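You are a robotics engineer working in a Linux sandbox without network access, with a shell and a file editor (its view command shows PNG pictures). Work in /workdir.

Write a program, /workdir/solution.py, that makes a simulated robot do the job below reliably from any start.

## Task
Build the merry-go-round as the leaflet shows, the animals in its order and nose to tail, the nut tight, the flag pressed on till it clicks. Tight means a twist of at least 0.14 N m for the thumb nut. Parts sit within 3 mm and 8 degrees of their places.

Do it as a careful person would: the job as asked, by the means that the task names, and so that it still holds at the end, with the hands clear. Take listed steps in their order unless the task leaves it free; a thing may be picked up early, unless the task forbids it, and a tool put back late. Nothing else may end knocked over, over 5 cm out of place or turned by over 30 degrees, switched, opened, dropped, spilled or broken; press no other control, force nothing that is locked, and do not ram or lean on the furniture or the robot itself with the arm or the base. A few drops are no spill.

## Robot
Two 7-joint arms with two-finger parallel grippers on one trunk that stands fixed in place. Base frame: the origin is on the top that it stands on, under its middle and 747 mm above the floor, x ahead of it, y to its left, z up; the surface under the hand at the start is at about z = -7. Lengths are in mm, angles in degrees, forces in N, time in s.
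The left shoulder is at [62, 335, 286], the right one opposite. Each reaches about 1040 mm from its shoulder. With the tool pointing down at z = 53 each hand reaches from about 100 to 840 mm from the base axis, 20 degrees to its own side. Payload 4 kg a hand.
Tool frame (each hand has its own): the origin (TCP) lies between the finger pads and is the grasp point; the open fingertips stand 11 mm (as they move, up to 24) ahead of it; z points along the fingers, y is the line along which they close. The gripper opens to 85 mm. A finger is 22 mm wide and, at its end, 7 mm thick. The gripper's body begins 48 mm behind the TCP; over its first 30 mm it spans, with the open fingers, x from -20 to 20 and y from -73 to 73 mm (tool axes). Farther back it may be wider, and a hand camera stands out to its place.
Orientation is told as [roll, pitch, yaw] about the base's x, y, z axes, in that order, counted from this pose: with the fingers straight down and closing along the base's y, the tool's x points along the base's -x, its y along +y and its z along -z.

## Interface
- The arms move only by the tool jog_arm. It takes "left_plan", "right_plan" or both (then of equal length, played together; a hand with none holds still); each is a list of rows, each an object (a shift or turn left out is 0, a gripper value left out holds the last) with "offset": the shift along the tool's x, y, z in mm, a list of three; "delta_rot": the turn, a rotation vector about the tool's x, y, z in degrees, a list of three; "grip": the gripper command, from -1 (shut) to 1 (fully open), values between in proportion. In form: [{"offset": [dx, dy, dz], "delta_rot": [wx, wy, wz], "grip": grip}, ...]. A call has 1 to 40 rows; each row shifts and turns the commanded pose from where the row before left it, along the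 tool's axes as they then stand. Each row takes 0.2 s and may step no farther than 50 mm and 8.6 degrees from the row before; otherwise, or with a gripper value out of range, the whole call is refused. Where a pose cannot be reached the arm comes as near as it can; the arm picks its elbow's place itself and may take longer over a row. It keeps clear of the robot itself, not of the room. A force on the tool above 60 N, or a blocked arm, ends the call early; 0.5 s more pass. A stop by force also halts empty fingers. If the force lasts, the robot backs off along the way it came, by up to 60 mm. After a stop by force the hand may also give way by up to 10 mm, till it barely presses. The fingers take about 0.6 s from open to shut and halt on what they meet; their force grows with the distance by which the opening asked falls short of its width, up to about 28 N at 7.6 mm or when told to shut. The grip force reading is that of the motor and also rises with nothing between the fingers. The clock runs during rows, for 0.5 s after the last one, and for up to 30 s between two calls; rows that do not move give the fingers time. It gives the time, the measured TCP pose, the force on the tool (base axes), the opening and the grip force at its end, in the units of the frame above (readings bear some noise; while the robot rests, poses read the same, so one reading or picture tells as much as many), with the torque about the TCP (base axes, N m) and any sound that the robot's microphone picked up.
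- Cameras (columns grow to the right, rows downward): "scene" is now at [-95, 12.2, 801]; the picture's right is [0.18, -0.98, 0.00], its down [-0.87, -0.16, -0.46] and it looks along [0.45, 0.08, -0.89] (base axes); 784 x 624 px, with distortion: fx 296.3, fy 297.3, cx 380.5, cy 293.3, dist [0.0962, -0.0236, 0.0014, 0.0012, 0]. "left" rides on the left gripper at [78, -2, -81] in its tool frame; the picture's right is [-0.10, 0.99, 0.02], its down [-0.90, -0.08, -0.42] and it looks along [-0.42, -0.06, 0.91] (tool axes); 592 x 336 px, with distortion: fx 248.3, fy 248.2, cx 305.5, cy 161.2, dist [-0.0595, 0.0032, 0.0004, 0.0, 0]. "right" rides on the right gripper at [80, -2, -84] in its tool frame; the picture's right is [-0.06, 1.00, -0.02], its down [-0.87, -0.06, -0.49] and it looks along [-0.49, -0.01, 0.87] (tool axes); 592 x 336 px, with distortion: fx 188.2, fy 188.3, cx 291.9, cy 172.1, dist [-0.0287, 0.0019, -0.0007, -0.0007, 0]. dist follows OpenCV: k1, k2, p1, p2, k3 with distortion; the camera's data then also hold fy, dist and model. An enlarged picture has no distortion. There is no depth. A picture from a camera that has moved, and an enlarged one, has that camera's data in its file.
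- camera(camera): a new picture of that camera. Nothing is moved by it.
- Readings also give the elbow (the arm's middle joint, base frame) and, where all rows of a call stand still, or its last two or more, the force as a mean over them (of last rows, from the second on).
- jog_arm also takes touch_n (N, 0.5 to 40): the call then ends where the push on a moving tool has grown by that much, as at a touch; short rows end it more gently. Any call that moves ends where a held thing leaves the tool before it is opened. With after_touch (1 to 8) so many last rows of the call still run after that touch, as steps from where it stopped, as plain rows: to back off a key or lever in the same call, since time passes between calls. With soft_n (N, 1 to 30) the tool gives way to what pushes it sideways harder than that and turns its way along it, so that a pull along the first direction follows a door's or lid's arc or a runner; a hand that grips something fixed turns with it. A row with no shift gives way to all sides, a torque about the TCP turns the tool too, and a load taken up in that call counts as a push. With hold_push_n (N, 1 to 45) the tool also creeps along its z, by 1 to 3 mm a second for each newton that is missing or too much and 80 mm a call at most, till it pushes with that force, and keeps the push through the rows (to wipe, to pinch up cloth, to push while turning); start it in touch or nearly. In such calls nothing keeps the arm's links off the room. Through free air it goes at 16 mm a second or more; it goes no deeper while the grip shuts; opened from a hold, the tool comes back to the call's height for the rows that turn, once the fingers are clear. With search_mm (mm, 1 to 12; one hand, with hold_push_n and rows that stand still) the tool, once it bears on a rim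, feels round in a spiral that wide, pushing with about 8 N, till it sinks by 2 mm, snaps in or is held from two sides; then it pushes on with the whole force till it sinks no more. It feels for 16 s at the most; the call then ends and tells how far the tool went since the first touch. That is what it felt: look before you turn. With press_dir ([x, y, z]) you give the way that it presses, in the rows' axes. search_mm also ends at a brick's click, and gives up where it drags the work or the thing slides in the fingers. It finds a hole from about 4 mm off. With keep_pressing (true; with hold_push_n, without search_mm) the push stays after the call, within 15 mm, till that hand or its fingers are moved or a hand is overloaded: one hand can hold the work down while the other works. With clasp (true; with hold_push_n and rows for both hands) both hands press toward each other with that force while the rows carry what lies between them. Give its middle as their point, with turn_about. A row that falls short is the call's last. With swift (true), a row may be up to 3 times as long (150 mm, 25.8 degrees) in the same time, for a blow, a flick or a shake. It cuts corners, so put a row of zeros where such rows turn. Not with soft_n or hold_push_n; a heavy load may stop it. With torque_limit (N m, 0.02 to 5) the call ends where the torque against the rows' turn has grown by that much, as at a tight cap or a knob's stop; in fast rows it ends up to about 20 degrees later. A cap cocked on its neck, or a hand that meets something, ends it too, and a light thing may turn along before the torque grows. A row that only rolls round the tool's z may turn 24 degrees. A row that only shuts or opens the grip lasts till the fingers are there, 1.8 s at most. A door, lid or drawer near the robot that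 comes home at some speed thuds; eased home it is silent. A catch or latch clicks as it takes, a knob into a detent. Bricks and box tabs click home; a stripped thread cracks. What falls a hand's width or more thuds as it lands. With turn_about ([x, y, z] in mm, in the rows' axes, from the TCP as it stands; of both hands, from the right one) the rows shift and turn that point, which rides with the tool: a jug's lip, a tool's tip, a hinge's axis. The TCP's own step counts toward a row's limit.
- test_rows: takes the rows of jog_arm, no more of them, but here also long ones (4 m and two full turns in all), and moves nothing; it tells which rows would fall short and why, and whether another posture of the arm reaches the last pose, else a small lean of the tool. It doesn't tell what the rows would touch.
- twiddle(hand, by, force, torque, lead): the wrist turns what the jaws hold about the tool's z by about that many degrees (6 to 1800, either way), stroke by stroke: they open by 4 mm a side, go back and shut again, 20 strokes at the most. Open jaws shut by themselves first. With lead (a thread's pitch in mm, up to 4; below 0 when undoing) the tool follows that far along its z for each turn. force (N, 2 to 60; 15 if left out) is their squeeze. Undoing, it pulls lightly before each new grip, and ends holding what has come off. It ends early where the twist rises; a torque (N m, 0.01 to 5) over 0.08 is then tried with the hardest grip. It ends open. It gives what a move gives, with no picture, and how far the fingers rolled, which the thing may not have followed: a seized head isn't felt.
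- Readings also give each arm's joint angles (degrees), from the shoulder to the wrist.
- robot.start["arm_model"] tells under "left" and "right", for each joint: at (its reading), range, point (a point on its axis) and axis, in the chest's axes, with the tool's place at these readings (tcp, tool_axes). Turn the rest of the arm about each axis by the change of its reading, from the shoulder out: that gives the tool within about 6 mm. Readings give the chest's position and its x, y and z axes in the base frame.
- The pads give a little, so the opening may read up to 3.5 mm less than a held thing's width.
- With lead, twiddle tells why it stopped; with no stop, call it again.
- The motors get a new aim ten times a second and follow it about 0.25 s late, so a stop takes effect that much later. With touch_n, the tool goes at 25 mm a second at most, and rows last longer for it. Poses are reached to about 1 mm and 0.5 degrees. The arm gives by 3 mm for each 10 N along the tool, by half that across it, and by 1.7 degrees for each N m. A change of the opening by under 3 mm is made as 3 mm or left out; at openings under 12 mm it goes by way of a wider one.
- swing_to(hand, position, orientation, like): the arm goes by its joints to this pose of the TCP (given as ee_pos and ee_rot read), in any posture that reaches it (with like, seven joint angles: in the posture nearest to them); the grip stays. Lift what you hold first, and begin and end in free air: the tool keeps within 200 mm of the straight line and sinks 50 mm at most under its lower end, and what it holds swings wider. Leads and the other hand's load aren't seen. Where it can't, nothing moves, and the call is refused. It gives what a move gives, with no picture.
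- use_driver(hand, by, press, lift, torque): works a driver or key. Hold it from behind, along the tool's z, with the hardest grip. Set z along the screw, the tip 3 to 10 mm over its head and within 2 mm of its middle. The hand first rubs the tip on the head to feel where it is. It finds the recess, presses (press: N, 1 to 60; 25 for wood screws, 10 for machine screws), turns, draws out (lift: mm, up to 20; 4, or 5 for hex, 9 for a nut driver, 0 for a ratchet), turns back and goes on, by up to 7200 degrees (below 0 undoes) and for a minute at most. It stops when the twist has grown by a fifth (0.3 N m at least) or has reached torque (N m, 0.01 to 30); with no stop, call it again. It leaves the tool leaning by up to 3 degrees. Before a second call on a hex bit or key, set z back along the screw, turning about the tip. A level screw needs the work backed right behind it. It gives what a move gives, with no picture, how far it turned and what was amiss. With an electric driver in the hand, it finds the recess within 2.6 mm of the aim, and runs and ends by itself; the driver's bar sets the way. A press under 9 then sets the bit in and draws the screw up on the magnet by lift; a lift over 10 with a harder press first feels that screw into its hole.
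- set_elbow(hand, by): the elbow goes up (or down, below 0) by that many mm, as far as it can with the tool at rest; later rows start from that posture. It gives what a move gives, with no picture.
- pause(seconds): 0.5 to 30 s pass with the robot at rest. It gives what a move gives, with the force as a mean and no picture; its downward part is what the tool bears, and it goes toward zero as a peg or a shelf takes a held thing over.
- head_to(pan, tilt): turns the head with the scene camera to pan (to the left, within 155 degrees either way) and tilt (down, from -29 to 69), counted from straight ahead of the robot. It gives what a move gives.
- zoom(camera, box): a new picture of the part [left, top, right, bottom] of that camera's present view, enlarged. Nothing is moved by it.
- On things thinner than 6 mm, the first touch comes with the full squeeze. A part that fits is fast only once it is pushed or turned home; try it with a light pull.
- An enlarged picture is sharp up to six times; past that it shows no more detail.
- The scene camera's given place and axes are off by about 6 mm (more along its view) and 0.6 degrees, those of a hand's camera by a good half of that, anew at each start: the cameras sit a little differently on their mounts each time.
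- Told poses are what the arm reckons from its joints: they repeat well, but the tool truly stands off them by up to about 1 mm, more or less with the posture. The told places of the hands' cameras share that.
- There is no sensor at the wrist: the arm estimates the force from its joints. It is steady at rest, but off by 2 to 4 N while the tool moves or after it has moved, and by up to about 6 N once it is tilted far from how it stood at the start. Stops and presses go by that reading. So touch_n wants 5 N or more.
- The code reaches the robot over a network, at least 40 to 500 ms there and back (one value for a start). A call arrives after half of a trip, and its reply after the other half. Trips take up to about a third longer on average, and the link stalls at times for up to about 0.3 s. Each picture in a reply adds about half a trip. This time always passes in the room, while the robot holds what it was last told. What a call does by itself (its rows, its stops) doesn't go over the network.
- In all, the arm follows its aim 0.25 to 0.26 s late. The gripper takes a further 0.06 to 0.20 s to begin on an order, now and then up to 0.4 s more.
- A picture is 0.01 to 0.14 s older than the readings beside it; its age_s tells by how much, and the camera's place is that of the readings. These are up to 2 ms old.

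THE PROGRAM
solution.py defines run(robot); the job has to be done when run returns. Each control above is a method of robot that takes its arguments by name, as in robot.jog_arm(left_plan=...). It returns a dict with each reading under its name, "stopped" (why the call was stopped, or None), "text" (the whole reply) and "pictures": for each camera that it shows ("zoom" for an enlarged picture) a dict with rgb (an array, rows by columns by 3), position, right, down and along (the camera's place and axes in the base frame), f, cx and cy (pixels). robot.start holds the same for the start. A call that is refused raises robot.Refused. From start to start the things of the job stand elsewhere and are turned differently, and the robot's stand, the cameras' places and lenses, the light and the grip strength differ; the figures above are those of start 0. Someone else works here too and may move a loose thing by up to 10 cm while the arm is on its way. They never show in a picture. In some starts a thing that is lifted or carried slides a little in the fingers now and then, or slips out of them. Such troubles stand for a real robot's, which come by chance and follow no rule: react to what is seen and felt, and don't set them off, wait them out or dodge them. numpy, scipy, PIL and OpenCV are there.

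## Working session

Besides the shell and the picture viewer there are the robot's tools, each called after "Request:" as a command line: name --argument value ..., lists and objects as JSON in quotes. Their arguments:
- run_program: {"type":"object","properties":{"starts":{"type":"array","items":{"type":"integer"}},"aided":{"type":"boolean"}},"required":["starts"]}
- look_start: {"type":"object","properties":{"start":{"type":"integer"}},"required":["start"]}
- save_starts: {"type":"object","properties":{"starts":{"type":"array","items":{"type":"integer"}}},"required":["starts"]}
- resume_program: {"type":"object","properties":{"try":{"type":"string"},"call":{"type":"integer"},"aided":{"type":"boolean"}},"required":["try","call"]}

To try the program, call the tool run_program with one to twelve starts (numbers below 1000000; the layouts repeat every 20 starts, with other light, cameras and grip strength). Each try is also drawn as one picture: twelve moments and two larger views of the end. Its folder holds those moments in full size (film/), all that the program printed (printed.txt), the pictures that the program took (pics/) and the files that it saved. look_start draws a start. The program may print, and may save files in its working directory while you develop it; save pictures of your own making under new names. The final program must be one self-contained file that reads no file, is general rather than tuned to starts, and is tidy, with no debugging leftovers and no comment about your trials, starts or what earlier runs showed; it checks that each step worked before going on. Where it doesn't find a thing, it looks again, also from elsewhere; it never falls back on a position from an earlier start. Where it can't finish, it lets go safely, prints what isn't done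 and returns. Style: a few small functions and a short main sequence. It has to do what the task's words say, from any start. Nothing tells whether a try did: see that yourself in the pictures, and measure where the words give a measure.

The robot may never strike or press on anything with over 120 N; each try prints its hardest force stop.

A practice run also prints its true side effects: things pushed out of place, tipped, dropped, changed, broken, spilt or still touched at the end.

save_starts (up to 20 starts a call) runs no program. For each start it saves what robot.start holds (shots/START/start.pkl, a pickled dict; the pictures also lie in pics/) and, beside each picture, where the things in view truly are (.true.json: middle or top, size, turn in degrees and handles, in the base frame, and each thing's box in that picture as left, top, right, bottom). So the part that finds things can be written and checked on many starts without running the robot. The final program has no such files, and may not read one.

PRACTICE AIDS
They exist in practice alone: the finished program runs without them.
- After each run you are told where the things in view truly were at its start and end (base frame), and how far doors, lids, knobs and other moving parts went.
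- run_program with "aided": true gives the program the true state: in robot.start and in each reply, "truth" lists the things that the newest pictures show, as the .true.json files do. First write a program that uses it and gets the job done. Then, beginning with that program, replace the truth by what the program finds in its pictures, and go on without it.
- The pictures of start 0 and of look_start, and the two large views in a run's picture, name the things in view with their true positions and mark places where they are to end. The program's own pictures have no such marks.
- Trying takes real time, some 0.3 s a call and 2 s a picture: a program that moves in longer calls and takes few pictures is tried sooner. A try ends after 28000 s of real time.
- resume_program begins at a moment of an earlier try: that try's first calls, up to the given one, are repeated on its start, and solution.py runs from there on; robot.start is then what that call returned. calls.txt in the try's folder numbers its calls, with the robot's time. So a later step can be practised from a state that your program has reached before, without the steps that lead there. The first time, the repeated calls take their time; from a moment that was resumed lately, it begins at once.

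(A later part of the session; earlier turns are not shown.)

```bash
cd /workdir && cat src/f_hand.py src/g_find.py
```

```text
# ---------------------------------------------------------------- the hands

def fingertip(opening):
    """How far the fingertips stand ahead of the tool's origin."""
    return np.interp(opening, [0, 30, 50, 70, 85], [24.5, 23.5, 21, 16.5, 11.5])


def spaced(start, end, spacing):
    return np.linspace(start, end, int(np.max(np.abs(np.subtract(end, start))) / spacing) + 2)


@lru_cache(None)
def gripper(opening):
    """Points that fill the gripper, piece by piece, from cross-sections (z, x from and to, y from and to)."""
    tip, half = fingertip(opening), opening / 2
    finger = [(tip, -11, 11, half, half + 7), (tip - 7, -11, 11, half, half + 13.5), (tip - 37, -11, 11, half, half + 14),
              (tip - 44, -19.5, 19.5, half + 4, 35 + opening * 0.4), (tip - 93, -19.5, 19.5, 8, 65 + opening / 11)]
    body = [(-48, -30, 30, 0, 20), (-78, -38, 38, 0, 38), (-84, -55, 40, 0, 30), (-125, -55, 45, 0, 38),
            (-140, -46, 75, 0, 46), (-350, -46, 55, 0, 46)]
    camera = [(-80, 66, 98, 0, 16), (-112, 40, 98, 0, 16)]
    pieces = []
    for part, side in product((finger, body, camera), (-1, 1)):
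        for near, far in zip(part, part[1:]):
            gap = 4 + (tip - near[0]) / 14
            pieces.append(np.array([(x, y * side, z) for z, *sides in spaced(near, far, gap)
                                    for x, y in product(spaced(*sides[:2], gap), spaced(*sides[2:], gap))]))
    return pieces


class Hand:
    """An arm with its gripper and camera. The pose of a held thing is kept in the tool's frame."""

    def __init__(self, robot, room, name):
        self.robot, self.room, self.name, self.side = robot, room, name, 1 if name == 'left' else -1
        self.shoulder = np.array([60, 330 * self.side, 286])
        self.limits = np.array([[-95 + 18 * self.side, -40, 20, -165, 12, -186], [95 + 18 * self.side, 110, 141, 165, 112, 186]])
        self.parking = tool_at((400, 370 * self.side, 350), 180, 0)
        self.held = self.partner = None
        self.clicked = False
        self.read(robot.start)
        self.lens = robot.camera(camera=name)['pictures'][name]
        camera = shift(*self.lens['position'])
        camera[:3, :3] = np.c_[self.lens['right'], self.lens['down'], self.lens['along']]
        self.mount, self.grey = inv(self.pose) @ from_vector(to_vector(camera)), None

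    def read(self, reply):
        place, angles = reply[self.name + '_ee_pos'], reply[self.name + '_ee_rot']
        self.pose = shift(*place) @ turn('xyz', angles) @ turn('y', 180)
        self.opening, self.joints = reply[self.name + '_gripper_width'], reply[self.name + '_joint angles']

    @property
    def down(self):
        return (-self.pose[2, :3]).tolist()

    def call(self, control, **arguments):
        try:
            reply = control(**arguments)
        except self.robot.Refused as refusal:
            raise Trouble(f'the robot refused: {refusal}') from None
        self.read(reply)
        self.clicked |= any(sound in reply['text'].partition('heard')[2] for sound in ('snap', 'click'))
        if self.held and ('left the tool' in reply['text'] or self.opening < 4):
            name, self.held = self.held.name, None
            raise Trouble(f'the {name} slipped out of the fingers')
        return reply

    def jog(self, rows, **options):
        return self.call(self.robot.jog_arm, **{self.name + '_plan': rows}, **options)

    def open(self, opening):
        self.held = None
        self.jog([{'grip': float(opening / 42.5 - 1)}])

    def follow(self, poses, step, **options):
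        """Goes through poses in rows of at most step mm; tells whether a touch that it felt for ended that."""
        rows = []
        for start, end in zip([self.pose, *poses], poses):
            way = to_vector(inv(start) @ end)
            stops = [from_vector(way * share) for share in spaced(0, 1, 1 / max(norm(way[:3]) / step, norm(way[3:]) / 8, 0.5))]
            rows += [to_vector(inv(a) @ b).tolist() for a, b in zip(stops, stops[1:])]
        for first in range(0, len(rows), 40):
            reply = self.jog([{'offset': row[:3], 'delta_rot': row[3:]} for row in rows[first:first + 40]], **options)
            if reply['stopped'] and not options and 'left the tool' not in reply['text']:
                raise Trouble(f'the {self.name} hand was stopped on its way')
            if reply['stopped']:
                return True
        return False

    def miss(self, pose):
        return norm(to_vector(inv(self.pose) @ pose))

    def move(self, pose, step=12, within=0.3):
        """Goes straight to a pose through free air."""
        for _ in range(3):
            if self.miss(pose) > within:
                self.follow([pose], step)
        if self.miss(pose) > 3:
            raise Trouble(f'the {self.name} hand fell short of its aim')

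    def feel(self, pose, step):
        """Goes slowly towards a pose; tells whether it touched something."""
        return self.follow([pose], step, touch_n=7)

    def swing(self, pose):
        """Goes to a pose by the joints, into the posture that the plans count on."""
        like = np.insert(posture(self.shoulder, pose) * [-self.side, 1, 1, self.side, 1, self.side], 2, 0)
        angles = Rotation.from_matrix((pose @ turn('y', 180))[:3, :3]).as_euler('xyz', degrees=True)
        self.call(self.robot.swing_to, hand=self.name, position=pose[:3, 3].tolist(), orientation=angles.tolist(),
                  like=like.tolist())

    def strain(self, poses, slack=0):
        """How near poses bring the joints to their ends; infinite if the arm cannot pass through them."""
        joints = np.unwrap([posture(self.shoulder, pose) for pose in poses], period=360, axis=0)
        spare = np.minimum(joints - self.limits[0], self.limits[1] - joints).min(0)
        if spare.min() < -slack or abs(np.diff(joints, axis=0)).max(initial=0) > 120:
            return np.inf
        return np.exp(-spare / 12).sum()

    def crowding(self, poses, opening, margin=0):
        """How near the hand comes to things at some poses; infinite if it would not clear them."""
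        own = np.concatenate(gripper(round(opening)))[::5 if margin else 1]
        load = self.held.points if self.held else own[:0]
        need = margin + 0.8 + np.r_[(fingertip(opening) - own[:, 2]) / 22, [0] * len(load)]
        points = np.array([apply(pose, np.r_[own, load]) for pose in poses])
        y, z = points[..., 1], points[..., 2]
        walls = min(y[:, :len(own)].min() - self.room.sides[0], self.room.sides[1] - y[:, :len(own)].max()) + margin
        gaps = [walls, z - self.room.table, np.maximum(self.side * y + 290, 320 - z)]  # the last is the parked arm
        gaps += [thing.distance(points, 25 + margin) for thing in self.room.others()]
        tightness = np.array([(gap / need).min() for gap in gaps])
        return np.inf if tightness.min() < 1 else (tightness ** -2).sum()

    def clear_way(self, goal, margin):
        """The lowest clear path to a goal: straight up, across by the joints and straight down."""
        def rises(pose):
            for height in 0, 15, 30, 60, 100, 140, 180, 230, 290:
                above = shift(z=height) @ pose
                if self.strain([pose, above], 5) + self.crowding([above], self.opening, margin) < np.inf:
                    yield height, posture(self.shoulder, above)
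        for (_, start), (_, end) in sorted(product(rises(self.pose), rises(goal)), key=lambda ends: ends[0][0] + ends[1][0]):
            start[5] += 360 * round((self.joints[6] * self.side - start[5]) / 360)  # the wrist may be past half a turn
            path = [forward(self.shoulder, joints) for joints in spaced(start, end, 2.2)]
            if self.crowding(path, self.opening, margin - 0.5) < np.inf:
                return path

    def travel(self, goal, within=2):
        """Goes to a pose by a way that is clear of all that is known, with the other hand out of the way."""
        if self.miss(goal) < 5:
            return self.move(goal, within=within)
        if goal is not self.parking:
            self.partner.travel(self.partner.parking)
        path = self.clear_way(goal, 25 if self.held else 10) or self.clear_way(goal, 6) or self.clear_way(goal, 0.5)
        if path is None:
            raise Trouble(f'the {self.name} hand has no clear way')
        self.move(path[0], within=2)
        self.follow(path[3:-1:3] + path[-1:], 40)
        if abs(np.sin(np.radians(self.joints[1])) * self.joints[2]) > 12:
            self.call(self.robot.set_elbow, hand=self.name, by=150)
        self.move(goal, within=within)

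    def blinds(self, with_held=True):
        fingers = [piece for piece in gripper(round(self.opening)) if piece[:, 2].min() > -83]
        return fingers + ([self.held.points] if self.held and with_held else [])

    def picture(self, point=None, radius=0, of_held=False):
        """A picture of the camera's whole view, or of what lies within a radius of a point."""
        size = np.array(self.lens['rgb'].shape[1::-1])
        middle = half = size / 2
        if point is not None:
            local = apply(inv(self.pose @ self.mount), point)
            ray = np.clip(local[:2] / max(local[2], 1), -2, 2)
            ray *= np.polyval([self.lens['dist'][1], self.lens['dist'][0], 1], ray @ ray)
            half = size * np.clip(radius * self.lens['f'] / max(local[2], 1) / size[1], 1 / 12, 1 / 2)
            middle = np.clip(ray * self.lens['f'] + [self.lens['cx'], self.lens['cy']], half, size - half)
        box = [round(edge) for edge in np.r_[middle - half, middle + half]]
        data = self.robot.zoom(camera=self.name, box=box)['pictures']['zoom']
        if self.grey is None:
            self.grey = np.median(data['rgb'][:200, 150:450], axis=(0, 1))
        return Picture(self, data, self.pose, self.blinds(not of_held))

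    def portrait(self, thing, of_held=False):
        return self.picture(thing.middle, thing.size.max() / 2 + 18, of_held)


# ---------------------------------------------------------------- finding things

def lookouts(hand, ahead):
    """Tool poses from which the camera looks over the table, or ahead at the leaflet."""
    if ahead:
        return [tool_at((380, y * hand.side, 390), 0, 35) for y in (10, 110)]
    places = (400, 370, 180, 0), (330, 330, 180, 10), (410, 120, 180, 0), (400, 220, 130, 10), (330, 300, 250, 0)
    return [tool_at((x, y * hand.side, 350), yaw * hand.side, lean) for x, y, yaw, lean in places]


def spot(hand, overview, name):
    """Enlarges the likeliest places of a thing in an overview, and notes it if one of them shows it."""
    room, found = hand.room, []
    for place in room.spots(overview, name)[:4]:
        guesses = list(room.guesses(overview, name, place))
        reach = max(14, PATCHES[name][1] * 0.8)
        picture = hand.picture(guesses[0].middle, room[name].size.max() / 2 + reach + 8)
        seen = recognise(picture, guesses, reach, room.others(name))
        found += [(score, thing) for score, thing in seen if name == 'leaflet' or picture.tint(thing) > 0.15]
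        if any(score > 0.8 for score, _ in found):
            break
    if found:
        room.note(max(found, key=itemgetter(0))[1])


def search(hand, *names):
    """Finds things anywhere on the table: from where the hands are, then from one lookout after another."""
    room, hands, ahead = hand.room, (hand, hand.partner), 'leaflet' in names
    room.known -= set(names)
    stations = [(each, each.pose) for each in hands if not ahead]
    for each, pose in stations + [(each, pose) for each in hands for pose in lookouts(each, ahead)]:
        each.travel(pose)
        overview = each.picture()
        for name in names:
            if name not in room.known:
                spot(each, overview, name)
        if room.known.issuperset(names):
            return
    raise Trouble('not found: ' + ', '.join(name for name in names if name not in room.known))


def go_to_see(hand, thing, options):
    """Goes to that one of some (cost, tool pose) options that suits best for a picture of a thing."""
    def surcharge(pose):
        cost = hand.strain([pose, shift(z=100) @ pose])
        if cost < np.inf:
            cost += hand.crowding([pose], hand.opening, 5 if hand.held else 25)
        if cost < np.inf:
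            view = Picture(hand, hand.lens, pose, hand.blinds())
            cost += 4 - 4 * len(view.outline(thing, hand.room.others(thing.name))[0]) / len(thing.visible_edges(view.eye)[0])
            if thing.name in ANIMALS:  # seen edge on, head and tail look much the same
                cost += 5 * max(0, 0.3 - abs(unit(view.eye - thing.middle) @ thing.pose[:3, 1]))
        return cost
    pose = cheapest(options, surcharge)
    if pose is None:
        raise Trouble(f'there is no view of the {thing.name}')
    hand.travel(pose)


def viewpoints(hand, thing, earlier, aside=0, leans=(-50, -27, 0, 15, 30)):
    """Costs and tool poses that aim the camera at a thing, or aside of it; cheap if unlike earlier pictures."""
    now = posture(hand.shoulder, hand.pose)
    for yaw, lean, farther in product(range(0, 360, 20), leans, (0, 60, 130)):
        tool = tool_at((0, 0, 0), yaw, lean)
        eye, sight = (tool @ hand.mount)[:3, 3], (tool @ hand.mount)[:3, :3] @ unit([aside, 0, 1])
        pose = shift(*(thing.middle - sight * (215 + thing.size.max() / 3 + farther) - eye)) @ tool
        alike = sum(max(0, 0.6 - norm(sight - unit(thing.middle - picture.eye))) for picture in earlier)
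        yield 6 * alike + farther / 120 + abs(lean - 8) / 70 + abs(posture(hand.shoulder, pose) - now).max() / 200, pose


def look(hand, name, earlier, *style):
    """A picture of a thing from a new side, and its likeliest poses; if it is gone, it is found anew."""
    room, earlier = hand.room, list(earlier)
    for _ in range(4):
        if name not in room.known:
            search(hand, name)
        thing = room[name]
        go_to_see(hand, thing, viewpoints(hand, thing, earlier, *style))
        picture = hand.portrait(thing)
        patch = apply(thing.pose, np.multiply(PATCHES[name][2], thing.scale))
        found = recognise(picture, [thing, *room.guesses(picture, name, patch)], 14, room.others(name))
        if found:
            room.note(found[0][1])
            return picture, [thing for _, thing in found]
        earlier.append(picture)
        room.known.discard(name)
    raise Trouble(f'the {name} cannot be made out')


def locate(hand, name):
    """Measures the pose of a thing from two sides."""
    room = hand.room
    views = [look(hand, name, [])]
    for _ in range(4):
        views.append(look(hand, name, [picture for picture, _ in views]))
        pictures, found = zip(*views[-2:])
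        middle = crossing([picture.eye for picture in pictures], [things[0].middle for things in found])
        score, thing = max((fit(guess.at(shift(*(middle - guess.middle)) @ guess.pose), pictures, (3, 3, 3, 8, 8, 8), 2.5,
                                room.others(name)) for things in found for guess in things[:2]), key=itemgetter(0))
        if min(picture.score(thing, room.others(name)) for picture in pictures) > SEEN - 0.05:
            return room.note(thing)
    raise Trouble(f'the views of the {name} do not agree')


def glance(hand, thing, spread):
    """Corrects the pose of a thing from where the hand is; tells whether it is still about there."""
    picture, others = hand.portrait(thing), hand.room.others(thing.name)
    spun = [thing.at(thing.pose @ turn('z', yaw)) for yaw in (range(-42, 46, 3) if thing.name == 'deck' else [0])]
    _, slid = max((picture.slide(guess, 6, 1.5) for guess in spun), key=itemgetter(0))
    score, seen = max((fit(guess, [picture], spread, 2, others) for guess in (thing, slid)), key=itemgetter(0))
    if score > SEEN - 0.1:
        hand.room.note(seen)
    return score > SEEN - 0.1


def calibrate(hand, size_spread):
    """Finds how the camera truly sits on the hand, from views of the base that have to agree."""
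    room, told, matches = hand.room, hand.mount, []

    def change(values):
        hand.mount = told @ from_vector(values)
        return room['base'].at(shift(*values[6:9]) @ level(room['base'].pose), 1 + values[9])

    for style in list(product((-0.6, 0.6), ((0, 15), (-50, -40)))) * 6:
        before = room['base']
        picture, _ = look(hand, 'base', [match[0] for match in matches], *style)
        if norm((room['base'].middle - before.middle)[:2]) > 20:
            matches = []
        matches += picture.match(room['base'], 0.7)
        if len(matches) == 8:
            base = solve(change, (3, 3, 5, 0.35, 0.35, 0.35, 20, 20, 20, size_spread), matches)
            if min(match[0].score(base) for match in matches) > SEEN - 0.1:
                return room.measure(base)
            matches, hand.mount = matches[4:], told
    raise Trouble(f'the views of the {hand.name} camera do not agree')


ICONS = (110.5, 0, 257), (190.5, 0, 257), (-129.5, 0, 172), (-49.5, 0, 172)  # of the leaflet's four animal steps


def read_leaflet(hand):
    """The animals in the order in which the leaflet's steps show them."""
    for pose in lookouts(hand, True):
        hand.travel(pose)
        spot(hand, hand.picture(), 'leaflet')
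        shares = []
        for icon in apply(hand.room['leaflet'].pose @ SHEET, ICONS):
            picture = hand.picture(icon, 30)
            pixels = picture.project(icon) + np.mgrid[-9:10, -9:10].T * picture.focal / norm(icon - picture.eye)
            shares.append([0 if name == 'horse' else likeness(sample(picture.rgb, pixels), name, 45).mean() for name in ANIMALS])
        steps, animals = linear_sum_assignment(shares, maximize=True)
        if sorted(np.array(shares)[steps, animals])[1] > 0.05:
            return [ANIMALS[k] for k in animals]
    raise Trouble('the leaflet cannot be read')
```

```bash
cd /workdir && cat src/h_build.py src/m_main.py
```

```text
# ---------------------------------------------------------------- handling the parts

def animal_holds(x, z, length):
    """By the flanks, or by nose and tail if it lies on its side."""
    return ([(shift(along, 0, 14), 10) for along in (-16, -10, 10, 16)]
            + [(shift(x, 0, z) @ turn('XZ', [side, 90]) @ shift(z=-3.5), length) for side in (-90, 90)])


def lying_hold(x, z, yaw, width):
    return shift(x, 0, z) @ turn('YZ', [-90, yaw]), width


# Where a part can be held: the place of the pads' lowest corners, with z up and y across the jaws, and its width there.
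HOLDS = {
    'collar': [(shift(z=1.8), 26), lying_hold(11, 13, 0, 26)],
    'deck': [(shift(z=13) @ turn('z', yaw), 30) for yaw in range(0, 90, 18)],
    'column': [(shift(z=25), 22), lying_hold(9, 36, 0, 22), lying_hold(9, 22, 90, 44)],
    'roof': [(shift(z=22), 30)],
    'nut': [(shift(z=3), 28), lying_hold(12, 16, 0, 28)],
    'flag': [(shift(z=4), 18), lying_hold(7, 13, 0, 18), lying_hold(6, 6, 0, 18), lying_hold(3, 23, 90, 46)],
    'horse': animal_holds(0.5, 34, 50), 'elephant': animal_holds(2, 26, 46),
    'parrot': animal_holds(14.5, 43, 18), 'fish': animal_holds(0, 33, 48),
}
LEANS = 0, -7, 7, -14, 14, -22, 22, -29, 29, -36, 36, -43, 43, -50, 50, -56
SHORT_OF_SEAT = {'nut': 8, 'flag': 2}  # how high they rest before they are screwed or pressed home
DABS = (0, 0), (0, 0), (1.5, 0), (-1.5, 0), (0, 1), (0, -1), (3, 0), (-3, 0), (1.5, 1), (-1.5, -1), (1.5, -1), (-1.5, 1)
BACK = shift(z=-35)  # from a grip to where the fingers are clear of the part


def grips(thing):
    """Ways to hold a thing as it lies: cost, tool pose in its frame, width, opening and the poses that it applies to."""
    for hold, width in HOLDS[thing.name]:
        width, poses = width * thing.scale, [pose for pose in thing.alike() if tilt(pose @ hold) < 38]
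        for yaw, lean, play in product((0,) if len(poses) == 18 or thing.name == 'deck' else (0, 180), LEANS, (14, 6)):
            off = np.clip(lean / 3, -8, 8)
            tool = tool_at((0, 0, (11 - abs(off)) * np.sin(np.radians(abs(lean)))), yaw, lean) @ shift(-off, 0, -fingertip(width))
            grip = scaled(hold, thing.scale) @ tool
            lever = norm(apply(grip, [0, 0, 15])[:2]) if tilt(hold) < 45 else 0
            yield abs(lean + 15) / 60 + 1.5 * (play < 10) + (lever / 20) ** 2, grip, width, width + play, poses


def stances(hand, poses, opening):
    """Cost, joint angles and pose for those tool poses that the hand can come to, leave and lift a part from."""
    for pose in poses:
        cost = hand.strain([pose @ BACK, pose, shift(z=max(60, 260 - pose[2, 3])) @ pose])
        if cost < np.inf:
            cost += hand.crowding([pose, pose @ scaled(BACK, 0.4), pose @ BACK], opening)
        if cost < np.inf:  # clutter that has no model stands at the far side of the table
            yield cost + max(0, apply(pose, [40, 0, -120])[0] - 430) / 80, posture(hand.shoulder, pose), pose


def takes(hand, thing):
    """The grips by which the hand can take a thing, easiest first, each with its stances."""
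    options = [(cost, grip, width, opening, list(stances(hand, [pose @ grip for pose in poses], opening)))
               for cost, grip, width, opening, poses in grips(thing)]
    return sorted((option for option in options if option[-1]), key=itemgetter(0))


def plan(hand, options, goals):
    """The cost of the easiest take that brings the thing to a goal, and its tool poses, width and opening."""
    best = np.inf, None
    for cost, grip, width, opening, picks in options:
        places = stances(hand, [goal @ grip for goal in goals if cost + 1 < best[0]], opening)
        for start, end in product(picks, places):
            total = cost + start[0] + end[0] + abs(start[1] - end[1]).max() / 120
            if total < best[0]:
                best = total, (start[2], end[2], width, opening)
    return best


def stopover(hand, thing, options, seats):
    """A plan that puts a thing on the rack, in a slot if it can, so that another grip takes it on from there."""
    room, taker, rack = hand.room, nearer_hand(hand, 'rack'), level(hand.room['rack'].pose)
    way = thing.at(max(thing.resting_ways(), key=lambda way: way[2, :3] @ thing.pose[2, :3]))
    tops = [rack @ scaled(shift(x, y, 14), thing.scale) @ turn('z', yaw) @ shift(*-way.middle[:2]) @ way.alike()[0]
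            for x, y, yaw in product((-5, -35), range(90, -91, -45), range(0, 360, 30))
            if thing.name not in ANIMALS or tilt(way.pose) > 80]
    slots = [rack @ scaled(slot, thing.scale) @ turn('z', yaw) for slot, yaw in product(RACK_SLOTS, (0, 180))]
    slots = [slot for slot in slots if thing.name in ANIMALS and room.gap(thing.at(slot), 'rack') > 5]
    for stop in slots + [top for top in tops if room.gap(thing.at(top), 'rack') > 22]:
        first = plan(hand, options, [stop])[1]
        if first and plan(taker, takes(taker, thing.at(stop)), seats + (slots if tilt(stop) > 20 else []))[1]:
            return first


def nearer_hand(hand, name):
    return hand if (hand.room[name].middle[1] - hand.room.anchor.middle[1] - 60) * hand.side > 0 else hand.partner


def reach(hand, name, pose, opening):
    """Brings the fingers to a thing, after a last look from just in front of it."""
    room, before = hand.room, hand.room[name]
    hand.open(opening)
    hand.travel(pose @ BACK)
    if not glance(hand, before, (1, 1, 0.05, 0.05, 0.05, 0.5)):
        raise Trouble(f'the {name} is no longer where it was')
    pose = room[name].pose @ inv(before.pose) @ pose
    hand.move(pose @ BACK)
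    if hand.feel(pose, 4) and hand.miss(pose) > 4:
        raise Trouble(f'the fingers met something on their way to the {name}')


def pick(hand, name, pose, width, opening):
    reach(hand, name, pose, opening)
    hand.open(0)
    if abs(hand.opening - width) > 5:
        raise Trouble(f'the fingers missed the {name}')
    hand.held = hand.room[name].at(inv(hand.pose) @ hand.room[name].pose)
    hand.room.known.discard(name)


def check_hold(hand):
    """Looks how the held thing sits between the fingers: it may have slid or swung."""
    held, pads = hand.held.at(hand.pose @ hand.held.pose), hand.pose @ shift(z=18)
    picture = hand.portrait(held, of_held=True)
    slid = [held.at(shift(z=z) @ pads @ shift(x) @ turn('y', swing) @ inv(pads) @ held.pose)
            for x, z, swing in product((-3, 0, 3), range(-22, 5, 2), range(-24, 25, 6))]
    slid.sort(key=lambda guess: picture.slide(guess, 0, 2)[0])
    fits = [fit(guess, [picture], (1.5, 0.5, 1.5, 1, 3, 1), 1.5, axes=hand.pose) for guess in [held] + slid[-8:]]
    score, seen = max(fits, key=lambda pair: pair[0] - norm(pair[1].middle - held.middle) / 100)
    if score > SEEN - 0.1:
        hand.held = seen.at(inv(hand.pose) @ seen.pose)


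def check_holder(hand, name, hover):
    """Looks past the held thing at what it is to go onto, from as near to a pose above that as may be."""
    room, planned = hand.room, hand.room[name].pose
    for _ in range(3):
        above = shift(*(room[name].pose - planned)[:2, 3]) @ hover
        aside = [(0, 0, 0)] + list(product((50, 110, 190), range(0, 360, 45), (10, 70)))
        go_to_see(hand, room[name], [((r + z) / 130, shift(*apply(turn('z', yaw), [r, 0, z])) @ above) for r, yaw, z in aside])
        if glance(hand, room[name].at(level(room[name].pose)), (3, 3, 0.5, 0, 0, 2)):
            return
        search(hand, name)
    raise Trouble(f'the {name} cannot be made out')


def lower(hand, depth, on_rod=False):
    """Lowers the held thing, feeling its way where it catches on the rod; tells whether it rests at about that depth."""
    height = hand.pose[2, 3] - depth
    for searches in range(3 * on_rod, -1, -1):
        touched = hand.feel(shift(z=height - 8 - hand.pose[2, 3]) @ hand.pose, 2.5 if on_rod else 1.3)
        if hand.pose[2, 3] < height + (10 if depth > 50 else 4):
            return touched
        if searches:
            hand.jog([{}] * 3, hold_push_n=8, search_mm=4, press_dir=hand.down)
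    return False


def place(hand, holder, goal, opening):
    """Sets the held thing down at a pose on a holder, straight from above, and lets go."""
    room, name = hand.room, hand.held.name
    on_rod = holder != 'rack' and name not in ANIMALS
    rise = room.table + ROD_TIP * hand.held.scale + 20 - goal[2, 3] if on_rod else 30
    goal = inv(level(room[holder].pose)) @ shift(z=rise) @ goal

    def hover():
        return level(room[holder].pose) @ goal @ shift(*offset) @ inv(hand.held.pose)

    for offset in [(0, 0)] * 3 if on_rod else DABS:
        check_holder(hand, holder, hover())
        hand.travel(hover())
        check_hold(hand)
        glance(hand, room[holder], (1, 1, 0.1, 0, 0, 1))
        hand.move(hover(), within=0.2)
        if lower(hand, rise, on_rod):
            room.put(hand.held.at(hand.pose @ hand.held.pose))
            hand.open(opening)
            return hand.move(hand.pose @ BACK, within=2)
        hand.move(shift(z=hover()[2, 3] - hand.pose[2, 3]) @ hand.pose, within=2)
    raise Trouble(f'the {name} does not go home')


def stroke(hand, name, poses):
    """Draws a thing along under the shut fingertips, which follow poses that lie just above it."""
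    reach(hand, name, poses[0], 0)
    hand.feel(shift(z=-10) @ hand.pose, 1)
    lowered = shift(*(hand.pose - poses[0])[:3, 3])
    hand.follow([lowered @ pose for pose in poses[1:]], 4, hold_push_n=6, press_dir=hand.down)
    hand.move(shift(z=20) @ hand.pose, within=2)


def turn_deck(hand, name, options):
    """Turns the deck, if that is worth it, so that an animal's slot comes to where it is easiest to get at."""
    room, stations = hand.room, []
    for _ in range(24):
        tip = room.seat(name) @ tool_at((0, -3, 5), 90, 10) @ shift(z=-fingertip(0))
        stations.append((plan(hand, options, [room.seat(name)])[0], tip, hand.crowding([tip], 0), copy(room.things)))
        room.note(room['deck'].at(level(room['deck'].pose) @ turn('z', 15)))
    arcs = []
    for each, sense, count in product((hand, hand.partner), (1, -1), range(2, 24)):
        costs, tips, crowding, things = zip(*(stations[sense * k] for k in range(count)))
        arcs.append((costs[-1] + count / 30 + (each.strain(tips) + max(crowding)) / 5, each, tips, things[-1]))
    cost, each, tips, things = min(arcs, key=itemgetter(0))
    if cost + 0.5 < stations[0][0]:
        stroke(each, 'deck', tips)
        room.things = things
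        for part in room.built[2:]:
            look(each, part, [])


def carry(hand, name):
    """Takes a part to its seat or, where no grip serves at both ends, to a stopover; tells whether there was a way."""
    room, thing = hand.room, hand.room[name]
    options = takes(hand, thing)
    if name in ANIMALS:
        turn_deck(hand, name, options)
    seats = thing.at(room.seat(name) @ shift(z=SHORT_OF_SEAT.get(name, 0))).alike()
    if name == 'deck':
        seats = [seat @ turn('z', yaw) for seat, yaw in product(seats, range(0, 90, 18))]
    holder, way = room.anchor.name, plan(hand, options, seats)[1]
    if way is None:
        holder, way = 'rack', stopover(hand, thing, options, seats)
    if way:
        start, end, width, opening = way
        pick(hand, name, start, width, opening)
        place(hand, holder, end @ inv(start) @ thing.pose, opening)
    return bool(way)


def drag(hand, name):
    """Draws a part that cannot be gripped into the open; tells whether there was a way."""
    room, thing = hand.room, hand.room[name]
    top = thing.points[thing.points[:, 2] > thing.points[:, 2].max() - 2].mean(0)
    tips = [tool_at(top + [0, 0, 4], yaw, lean) @ shift(-np.clip(lean / 2, -9, 9), 0, -fingertip(0))
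            for yaw, lean in product(range(0, 360, 20), LEANS) if np.ptp(thing.points[:, 2]) < 38]
    options = [(cost - tilt(pose) / 20, pose) for cost, _, pose in stances(hand, tips, 0)]
    moves = [shift(*apply(turn('z', yaw), [35, 0, 0])) for yaw in range(0, 360, 20)]
    for move in sorted(moves, key=lambda move: -room.gap(thing.at(shift(z=1) @ move @ thing.pose)) - move[0, 3] / 4)[:6]:
        pose = cheapest(options, lambda pose: 0 if any(stances(hand, [move @ pose], 0)) else np.inf)
        if pose is not None:
            stroke(hand, name, [pose, move @ pose])
            return True
    return False


def is_seated(hand, name, above=0):
    """Looks whether a part sits where it belongs, or at most so much higher."""
    room = hand.room
    locate(hand, name)
    if norm((room[name].middle - room.seat(name)[:3, 3])[:2]) < 120:
        glance(hand, room.anchor, (3, 3, 0.5, 0, 0, 2))
    errors = [to_vector(inv(room.seat(name)) @ pose) for pose in room[name].alike()]
    return any(norm(e[:2]) < 3 and -3 < e[2] < above + 3 and norm(e[3:6 if name in ANIMALS else 5]) < 8 for e in errors)


def let_go(hand):
    """Puts a held thing back where it was taken and draws the hand away."""
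    if hand.held:
        origin = hand.room[hand.held.name].pose @ inv(hand.held.pose)
        hand.travel(shift(z=20) @ origin, 0.3)
        lower(hand, 20, 4)
    if hand.pose[2, 3] < 250:
        hand.open(min(85, hand.opening + 8))
        hand.move(hand.pose @ BACK, within=2)


# ---------------------------------------------------------------- the job

TORQUE = 0.2  # N m, safely over the 0.14 that count as tight


def prepare(left, right):
    """Parks the hands, calibrates their cameras, reads the leaflet and finds the parts."""
    for hand in left, right:
        hand.move(shift(z=370 - hand.pose[2, 3]) @ hand.pose, 40, 2)
    for hand in left, right:
        hand.swing(hand.parking)
        hand.picture()
    search(right, 'leaflet')
    right.travel(lookouts(right, False)[2])
    search(right, 'base')
    calibrate(right, 0.05)
    left.room.note_tub(left.picture())
    right.room.order = read_leaflet(right)
    calibrate(left, 0.0005)
    left.travel(left.parking)
    search(right, 'deck', 'roof', 'rack', 'column', *ANIMALS, 'collar', 'nut', 'flag')


def mount(hand, name):
    """Brings a part nearer to its seat unless it is seen to be there; tells whether it was."""
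    room = hand.room
    room.built = [part for part in room.built if part != name]
    if is_seated(hand, name, SHORT_OF_SEAT.get(name, 0)):
        room.built.append(name)
        return True
    if not any(means(each, name) for means, each in product((carry, drag), (hand, hand.partner))):
        raise Trouble(f'the {name} cannot be taken as it lies')
    return False


def reach_from_above(hand, name, point, opening):
    options = list(stances(hand, [tool_at(point, yaw, 0) @ shift(z=-fingertip(opening)) for yaw in range(0, 360, 20)], opening))
    if not options:
        raise Trouble(f'the {name} is out of reach')
    reach(hand, name, min(options, key=itemgetter(0))[2], opening)


def tighten(hand, name):
    """Screws the nut down; tells whether it took the twist and is seen to sit on the roof."""
    nut = hand.room[name]
    reach_from_above(hand, name, nut.middle - [0, 0, 2], nut.size[0] + 14)
    tight = any('rose to the torque' in hand.call(hand.robot.twiddle, hand=hand.name, by=720, torque=TORQUE, lead=1.5)['text']
                for _ in range(5))
    hand.move(hand.pose @ BACK, within=2)
    return is_seated(hand, name) and tight


def press(hand, name):
    """Presses on the flag's pole, harder and harder; tells whether it clicked and is seen to sit on the rod."""
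    flag = hand.room[name]
    if not hand.clicked:
        reach_from_above(hand, name, apply(flag.pose, [0, 0, flag.size[2] + 3]), 0)
        hand.feel(hand.pose @ shift(z=8), 1)
        for force in range(12, 46, 4):
            if not hand.clicked:
                hand.jog([{}] * 6, hold_push_n=force)
        hand.move(hand.pose @ BACK, within=2)
    return is_seated(hand, name) and hand.clicked


def attempt(hand, step, name):
    """Goes at a step until it is seen to have worked; tells whether it has."""
    for _ in range(8):
        try:
            if step(nearer_hand(hand, name), name):
                return True
        except Trouble as trouble:
            print(f'Trying again: {trouble}.')
            for each in hand, hand.partner:
                with suppress(Trouble):
                    let_go(each)
    return False


def run(robot):
    room = Room()
    left, right = Hand(robot, room, 'left'), Hand(robot, room, 'right')
    left.partner, right.partner = right, left
    try:
        prepare(left, right)
        steps = [(mount, name) for name in ('collar', 'deck', *room.order, 'column', *room.order, 'roof', 'nut')]
        steps += [(tighten, 'nut'), (mount, 'flag'), (press, 'flag')] + [(is_seated, name) for name in room.order]
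        while steps and attempt(right, *steps[0]):
            steps.pop(0)
        print('Not done: ' + ', '.join(f'{step.__name__} {name}' for step, name in steps) if steps else 'All done.')
        for hand in left, right:
            hand.travel(hand.parking)
    except Trouble as trouble:
        print(f'Stopped: {trouble}.')
```

```bash
cd /workdir && cat t12.py && cat pl.sh && cat t22.py && cat ex/log.py && cat lg.sh && cat ed.py && nproc && free -g
```

```text
# offline planner test with true poses
from dev import *
from tr import truth
class Rob:
    Refused=KeyError
    def __init__(s,i): s.start=pickle.load(open(f'shots/{i}/start.pkl','rb'))
    def camera(s,camera): return s.start
def world(i):
    T={k.split()[-1]:v for k,v in truth(i).items()}; room=Room(); rob=Rob(i)
    s=T['rack']['size'][0]/280; b=T['base']; room.measure(Thing('base',s,shift(*b['centre'][:2],b['foot_top_z'][0])))
    for n in SHAPES:
        if n in T and n!='base':
            t=T[n]; R=turn('z',t['yaw']+90*(n in('rack','leaflet')))
            if n=='flag': R=turn('ZYZ',[t['yaw']-91,t['tilt'],76])
            P=shift(*(t['centre']-apply(R,room[n].box.mean(0)*room[n].scale)))@R
            if n=='leaflet': P=shift(*t['centre'])@R@shift(-95,0,-132.5)
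            if n in RINGS: P[2,3]=room.ground(P[:3,3],n) if t['foot_top_z'][0]<room.table+3 else room.table+14*s
            if n=='rack': P[2,3]=room.table
            room.note(room[n].at(P))
    x=max(380,min(room['deck'].middle[0],room['roof'].middle[0])+85); room.fixtures.append(Thing('tub',1,shift(x+150,b['centre'][1]+420,room.table),[block(300,340,100,shift(z=100))]))
    L,R=Hand(rob,room,'left'),Hand(rob,room,'right'); L.partner,R.partner=R,L; L.grey=R.grey=128
    for h in L,R: h.pose=h.parking
    return room,L,R
def yl(P):
    y=bearing(P[:,1])-90; return int((y+180)%360-180),int(round(np.degrees(np.arctan2(-P[2,0],-P[2,2]))))
if __name__=='__main__':
  for i in map(int,sys.argv[1:]):
    room,L,R=world(i); room.order=['horse','elephant','parrot','fish']; o=[]; t0=time.time()
    def way(h,P):
        h.joints=[0]*6+[posture(h.shoulder,h.pose)[5]*h.side]
        return next((('' if k==0 else f' m{m}') for k,m in enumerate((25 if h.held else 10,6,.5)) if h.clear_way(P,m)),' NOWAY')
    def pick(h,n,pose,w,op):
        h.opening=op; o.append(f"{n[:4]} {yl(pose)}{'t' if op-w<10 else ''}{way(h,pose@BACK)}"); h.pose=pose; h.opening=w
        h.held=room[n].at(inv(pose)@room[n].pose); o[-1]+=f'x{h.held.middle[0]:.0f}' if n in ANIMALS else h.name[0]; room.known.discard(n)
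    def place(h,holder,goal,op):
        rise=30 if holder=='rack' or h.held.name in ANIMALS else room.table+161*h.held.scale+20-goal[2,3]
        P=goal@inv(h.held.pose); global done
        o[-1]+=f">{yl(P)}{' RACK' if holder=='rack' else ''}{way(h,shift(z=rise)@P)}"; room.note(h.held.at(goal)); h.held=None; h.pose=P@BACK; done=holder!='rack'
    def stroke(h,n,P):
        h.opening=0; h.pose=h.parking; o.append(f"STROKE{h.name[0]} {_yl(P[0])}>{_yl(P[-1])}{len(P)}{way(h,P[0]@BACK)}")
        if n!='deck': room.note(room[n].at(P[-1]@inv(P[0])@room[n].pose))
    _yl=yl
    import dev; dev.pick,dev.place,dev.stroke,dev.look=pick,place,stroke,lambda *a:0
    for n in ['collar','deck',*room.order,'column','roof','nut','flag']:
        if n not in room.known: continue
        for k in range(4):
            try:
                h=nearer_hand(R,n); done=False
                if not any(m(e,n) for m,e in product((carry,drag),(h,h.partner))): raise Trouble(n)
                if done: break
            except Trouble as e: o.append('!!'+str(e)); room.note(room[n].at(room.seat(n))); break
        if n=='nut': room.note(room[n].at(room.seat(n)))
        room.built.append(n)
    print(i,' | '.join(o).replace(', ',','),int(time.time()-t0),flush=True)
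export OMP_NUM_THREADS=1 OPENBLAS_NUM_THREADS=1
timeout 560 python t12.py $1 > v/p1.txt 2>&1 & timeout 560 python t12.py $2 > v/p2.txt 2>&1; wait; cat v/p1.txt v/p2.txt
from t12 import *
room,L,R=world(15); t=room['deck']; room.known.discard('collar')
seats=[s@turn('z',y) for s,y in product(t.at(room.seat('deck')).alike(),range(0,90,18))]
opt=takes(L,t); print(sorted({yl(p[2]) for o in opt for p in o[-1] if abs(yl(p[2])[1])>=36}).__repr__().replace(' ',''))
c,(a,b,w,op)=plan(L,opt,seats); print(c,a[:3,3],posture(L.shoulder,a),b[:3,3],posture(L.shoulder,b),posture(L.shoulder,shift(z=150)@b),room.sides)
L.pose=a; L.opening=w; L.held=t.at(inv(a)@t.pose); room.known.discard('deck')
for q in spaced(posture(L.shoulder,shift(z=230)@a),posture(L.shoulder,shift(z=180)@b),20):
    P=forward(L.shoulder,q); print(P[:3,3],yl(P),apply(P,[0,0,-350]),L.crowding([P],w,6))

# ======== development logging
import pickle,builtins,sys,time,traceback
np.set_printoptions(precision=1,suppress=True,linewidth=200)
_f=open('log.txt','w',buffering=1); _S={'t':0,'depth':0,'T':{},'n':0}; _P=[]
def _log(*a): builtins.print(f"{_S['t']:.0f}"+' '*_S['depth'],*a,file=_f)
def print(*a): _log('PRINT',*a); builtins.print(*a)
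def _yl(P): return int((bearing(P[:,1])+90)%360-180),int(round(np.degrees(np.arctan2(-P[2,0],-P[2,2]))))
def _err(t):
    T=_S['T'].get(t.name); s=f"{t.middle} y{bearing(t.pose[:,0]):.0f} t{tilt(t.pose):.1f}"
    return s+(f" err{t.middle-T['centre']} y{T['yaw']:.0f} t{T['tilt']}" if T else '')
class _Rob:
    def __init__(s,r): s.r=r; s.start=r.start; s.Refused=r.Refused
    def __getattr__(s,n):
        def f(**k):
            _S['n']+=1
            try: r=getattr(s.r,n)(**k)
            except s.Refused as e: _log('REFUSED',n,e); raise
            _S['t']=r.get('time_s',_S['t'])
            if n in('zoom','camera'): _S['T']={t['name'].split()[-1]:t for t in r.get('truth',[])}; return r
            h=k.get('hand') or ('left' if 'left_plan' in k else 'right')
            x=[l for l in r['text'].split('\n') if not l.startswith(('left','right','chest','head','time_s','truth'))]
            x=' '.join(x).replace('the force on the tool changed by as much as was asked','TOUCH').replace("; the commanded pose now lies on the row's line, as far along as the tool got",'')
            if r['stopped'] or n!='jog_arm' or len(k)>1 or 'heard' in x or 'reach' in x: _log(f"#{_S['n']}",n,[a for a in k if a not in('hand','left_plan','right_plan')],np.array(r[h+'_ee_pos']),'F',np.array(r[h+'_contact_force']),'w',r[h+'_gripper_width'],x[:260])
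            return r
        return f
def _wrap(name,after=None,owner=None):
    f=getattr(owner,name) if owner else globals()[name]
    def g(*a,**k):
        _S['depth']+=1
        try: r=f(*a,**k)
        except Trouble as e: _S['depth']-=1; _log(name,'TROUBLE',e); raise
        _S['depth']-=1
        if after: _log(name,after(r,*a,**k))
        return r
    g.__name__=name
    setattr(owner,name,g) if owner else globals().__setitem__(name,g)
_pic=Hand.picture
def _picture(h,*a,**k):
    p=_pic(h,*a,**k); p.k=len(_P); st=[f.name for f in traceback.extract_stack() if f.name not in('g','_picture','portrait','<genexpr>')]
    if len(_P)%20==19: pickle.dump(_P,open('log.pkl','wb'))
    if len(_P)>330: raise SystemError('too many pictures')
    _P.append(dict(k=p.k,n=_S['n'],t=_S['t'],hand=h.name,tool=h.pose,mount=h.mount,grey=h.grey,opening=h.opening,f=p.focal,c=p.centre,stack=st[-3:],fits=[],table=h.room.table,built=list(h.room.built),
        held=h.held and (h.held.name,h.held.scale,h.held.pose),known=set(h.room.known),things={n:(t.scale,t.pose) for n,t in h.room.things.items()},truth=_S['T'])); return p
Hand.picture=_picture
_fit=fit
def fit(thing,pictures,*a,**k):
    r=_fit(thing,pictures,*a,**k)
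    for p in pictures: _P[p.k]['fits'].append((r[0],r[1].name,r[1].scale,r[1].pose,len(pictures)))
    return r
_best=lambda n=1:f"p{len(_P)-1} {max([f[0] for f in _P[-1]['fits'] if f[4]>=n],default=0):.2f}"
_wrap('spot',lambda r,h,o,n:f"{h.name[0]} {n} {_best()} "+(_err(h.room[n]) if n in h.room.known else 'NO'))
_wrap('look',lambda r,h,n,*e:f"{n} {_yl(h.pose)} {_best()} {_err(h.room[n])}")
_wrap('locate',lambda r,h,n:f"{n} {_best(2)} {_err(h.room[n])}")
_wrap('glance',lambda r,h,t,*s:f"{t.name} {r} {_best()} d{h.room[t.name].middle-t.middle} y{bearing(h.room[t.name].pose[:,0]):.1f}")
_wrap('calibrate',lambda r,h,s:f"{h.name} s={h.room['base'].scale:.3f} table {h.room.table:.1f} {_err(h.room['base'])}")
_wrap('read_leaflet',lambda r,h:r)
_wrap('pick',lambda r,h,n,*a:f"{n} {_yl(h.pose)} w{h.opening} {h.held.middle}")
_wrap('check_hold',lambda r,h:f"{_best()} {_P[-1]['fits'][0][0]:.2f} d{to_vector(inv(_P[-1]['held'][2])@h.held.pose)} {_err(h.held.at(h.pose@h.held.pose))}")
_wrap('lower',lambda r,h,z,*a:f"{r} {_yl(h.pose)}")
_wrap('place',lambda r,h,holder,*a:holder)
_wrap('is_seated',lambda r,h,n,*a:f"{n} {r} {min((to_vector(inv(h.room.seat(n))@p) for p in h.room[n].alike()),key=norm)}")
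_wrap('travel',None,Hand)
_wrap('stroke',lambda r,h,n,P:f'{n} {h.name} {_yl(P[0])} {_yl(P[-1])} {len(P)}')
_wrap('note_tub',lambda r,room,p:[f.box[:,:2].ravel() for f in room.fixtures[3:]]+[_S['T'].get('tub',{}).get(k) for k in('centre','size')],Room)
_wrap('drag',lambda r,h,n:f'{n} {r} {_yl(h.pose)}')
_run=run
def run(robot):
    t0=time.process_time()
    try: _run(_Rob(robot))
    except Exception: _log(traceback.format_exc()); builtins.print('CRASH',traceback.format_exc()[-300:])
    finally: _log('END cpu',int(time.process_time()-t0),'pics',len(_P),'calls',_S['n']); pickle.dump(_P,open('log.pkl','wb'))
cat $(ls -d runs/${1:+$(printf %03d $1)}*${2:+_start$2} | tail -1)/log.txt | sed "s/\([^ ]\)  */\1 /g; s/\[ /[/g; s/ \]/]/g; s/jog_arm //; s/'//g; s/hold_push_n, search_mm, press_dir/search/; s/the [a-z]* tool went since the first touch/went/; s/stopped in row [0-9]* ([a-z]* hand)//; s/; the commanded pose is now the measured one//; s/it sank and bears again, or is held from two sides/SANK/; s/\. / /g; s/\.\]/]/g" | grep -v "${X:-look \|set_elbow\|swing_to\|spot }" | cut -c1-260
def sub(f,*pairs):
    p=[x for x in __import__('glob').glob('/workdir/src/*.py')+__import__('glob').glob('/workdir/ex/*.py') if f in x.split('/')[-1]]; assert len(p)==1,p; p=p[0]; s=open(p).read()
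    for a,b in zip(pairs[::2],pairs[1::2]):
        if isinstance(a,tuple):
            i=s.index(a[0]); j=s.index(a[1],i) if a[1] else len(s); s=s[:i]+b+s[j:]
        else:
            assert a in s,a; s=s.replace(a,b)
    open(p,'w').write(s)
2
               total        used        free      shared  buff/cache   available
Mem:               3           0           3           0           0           3
Swap:              0           0           0
```

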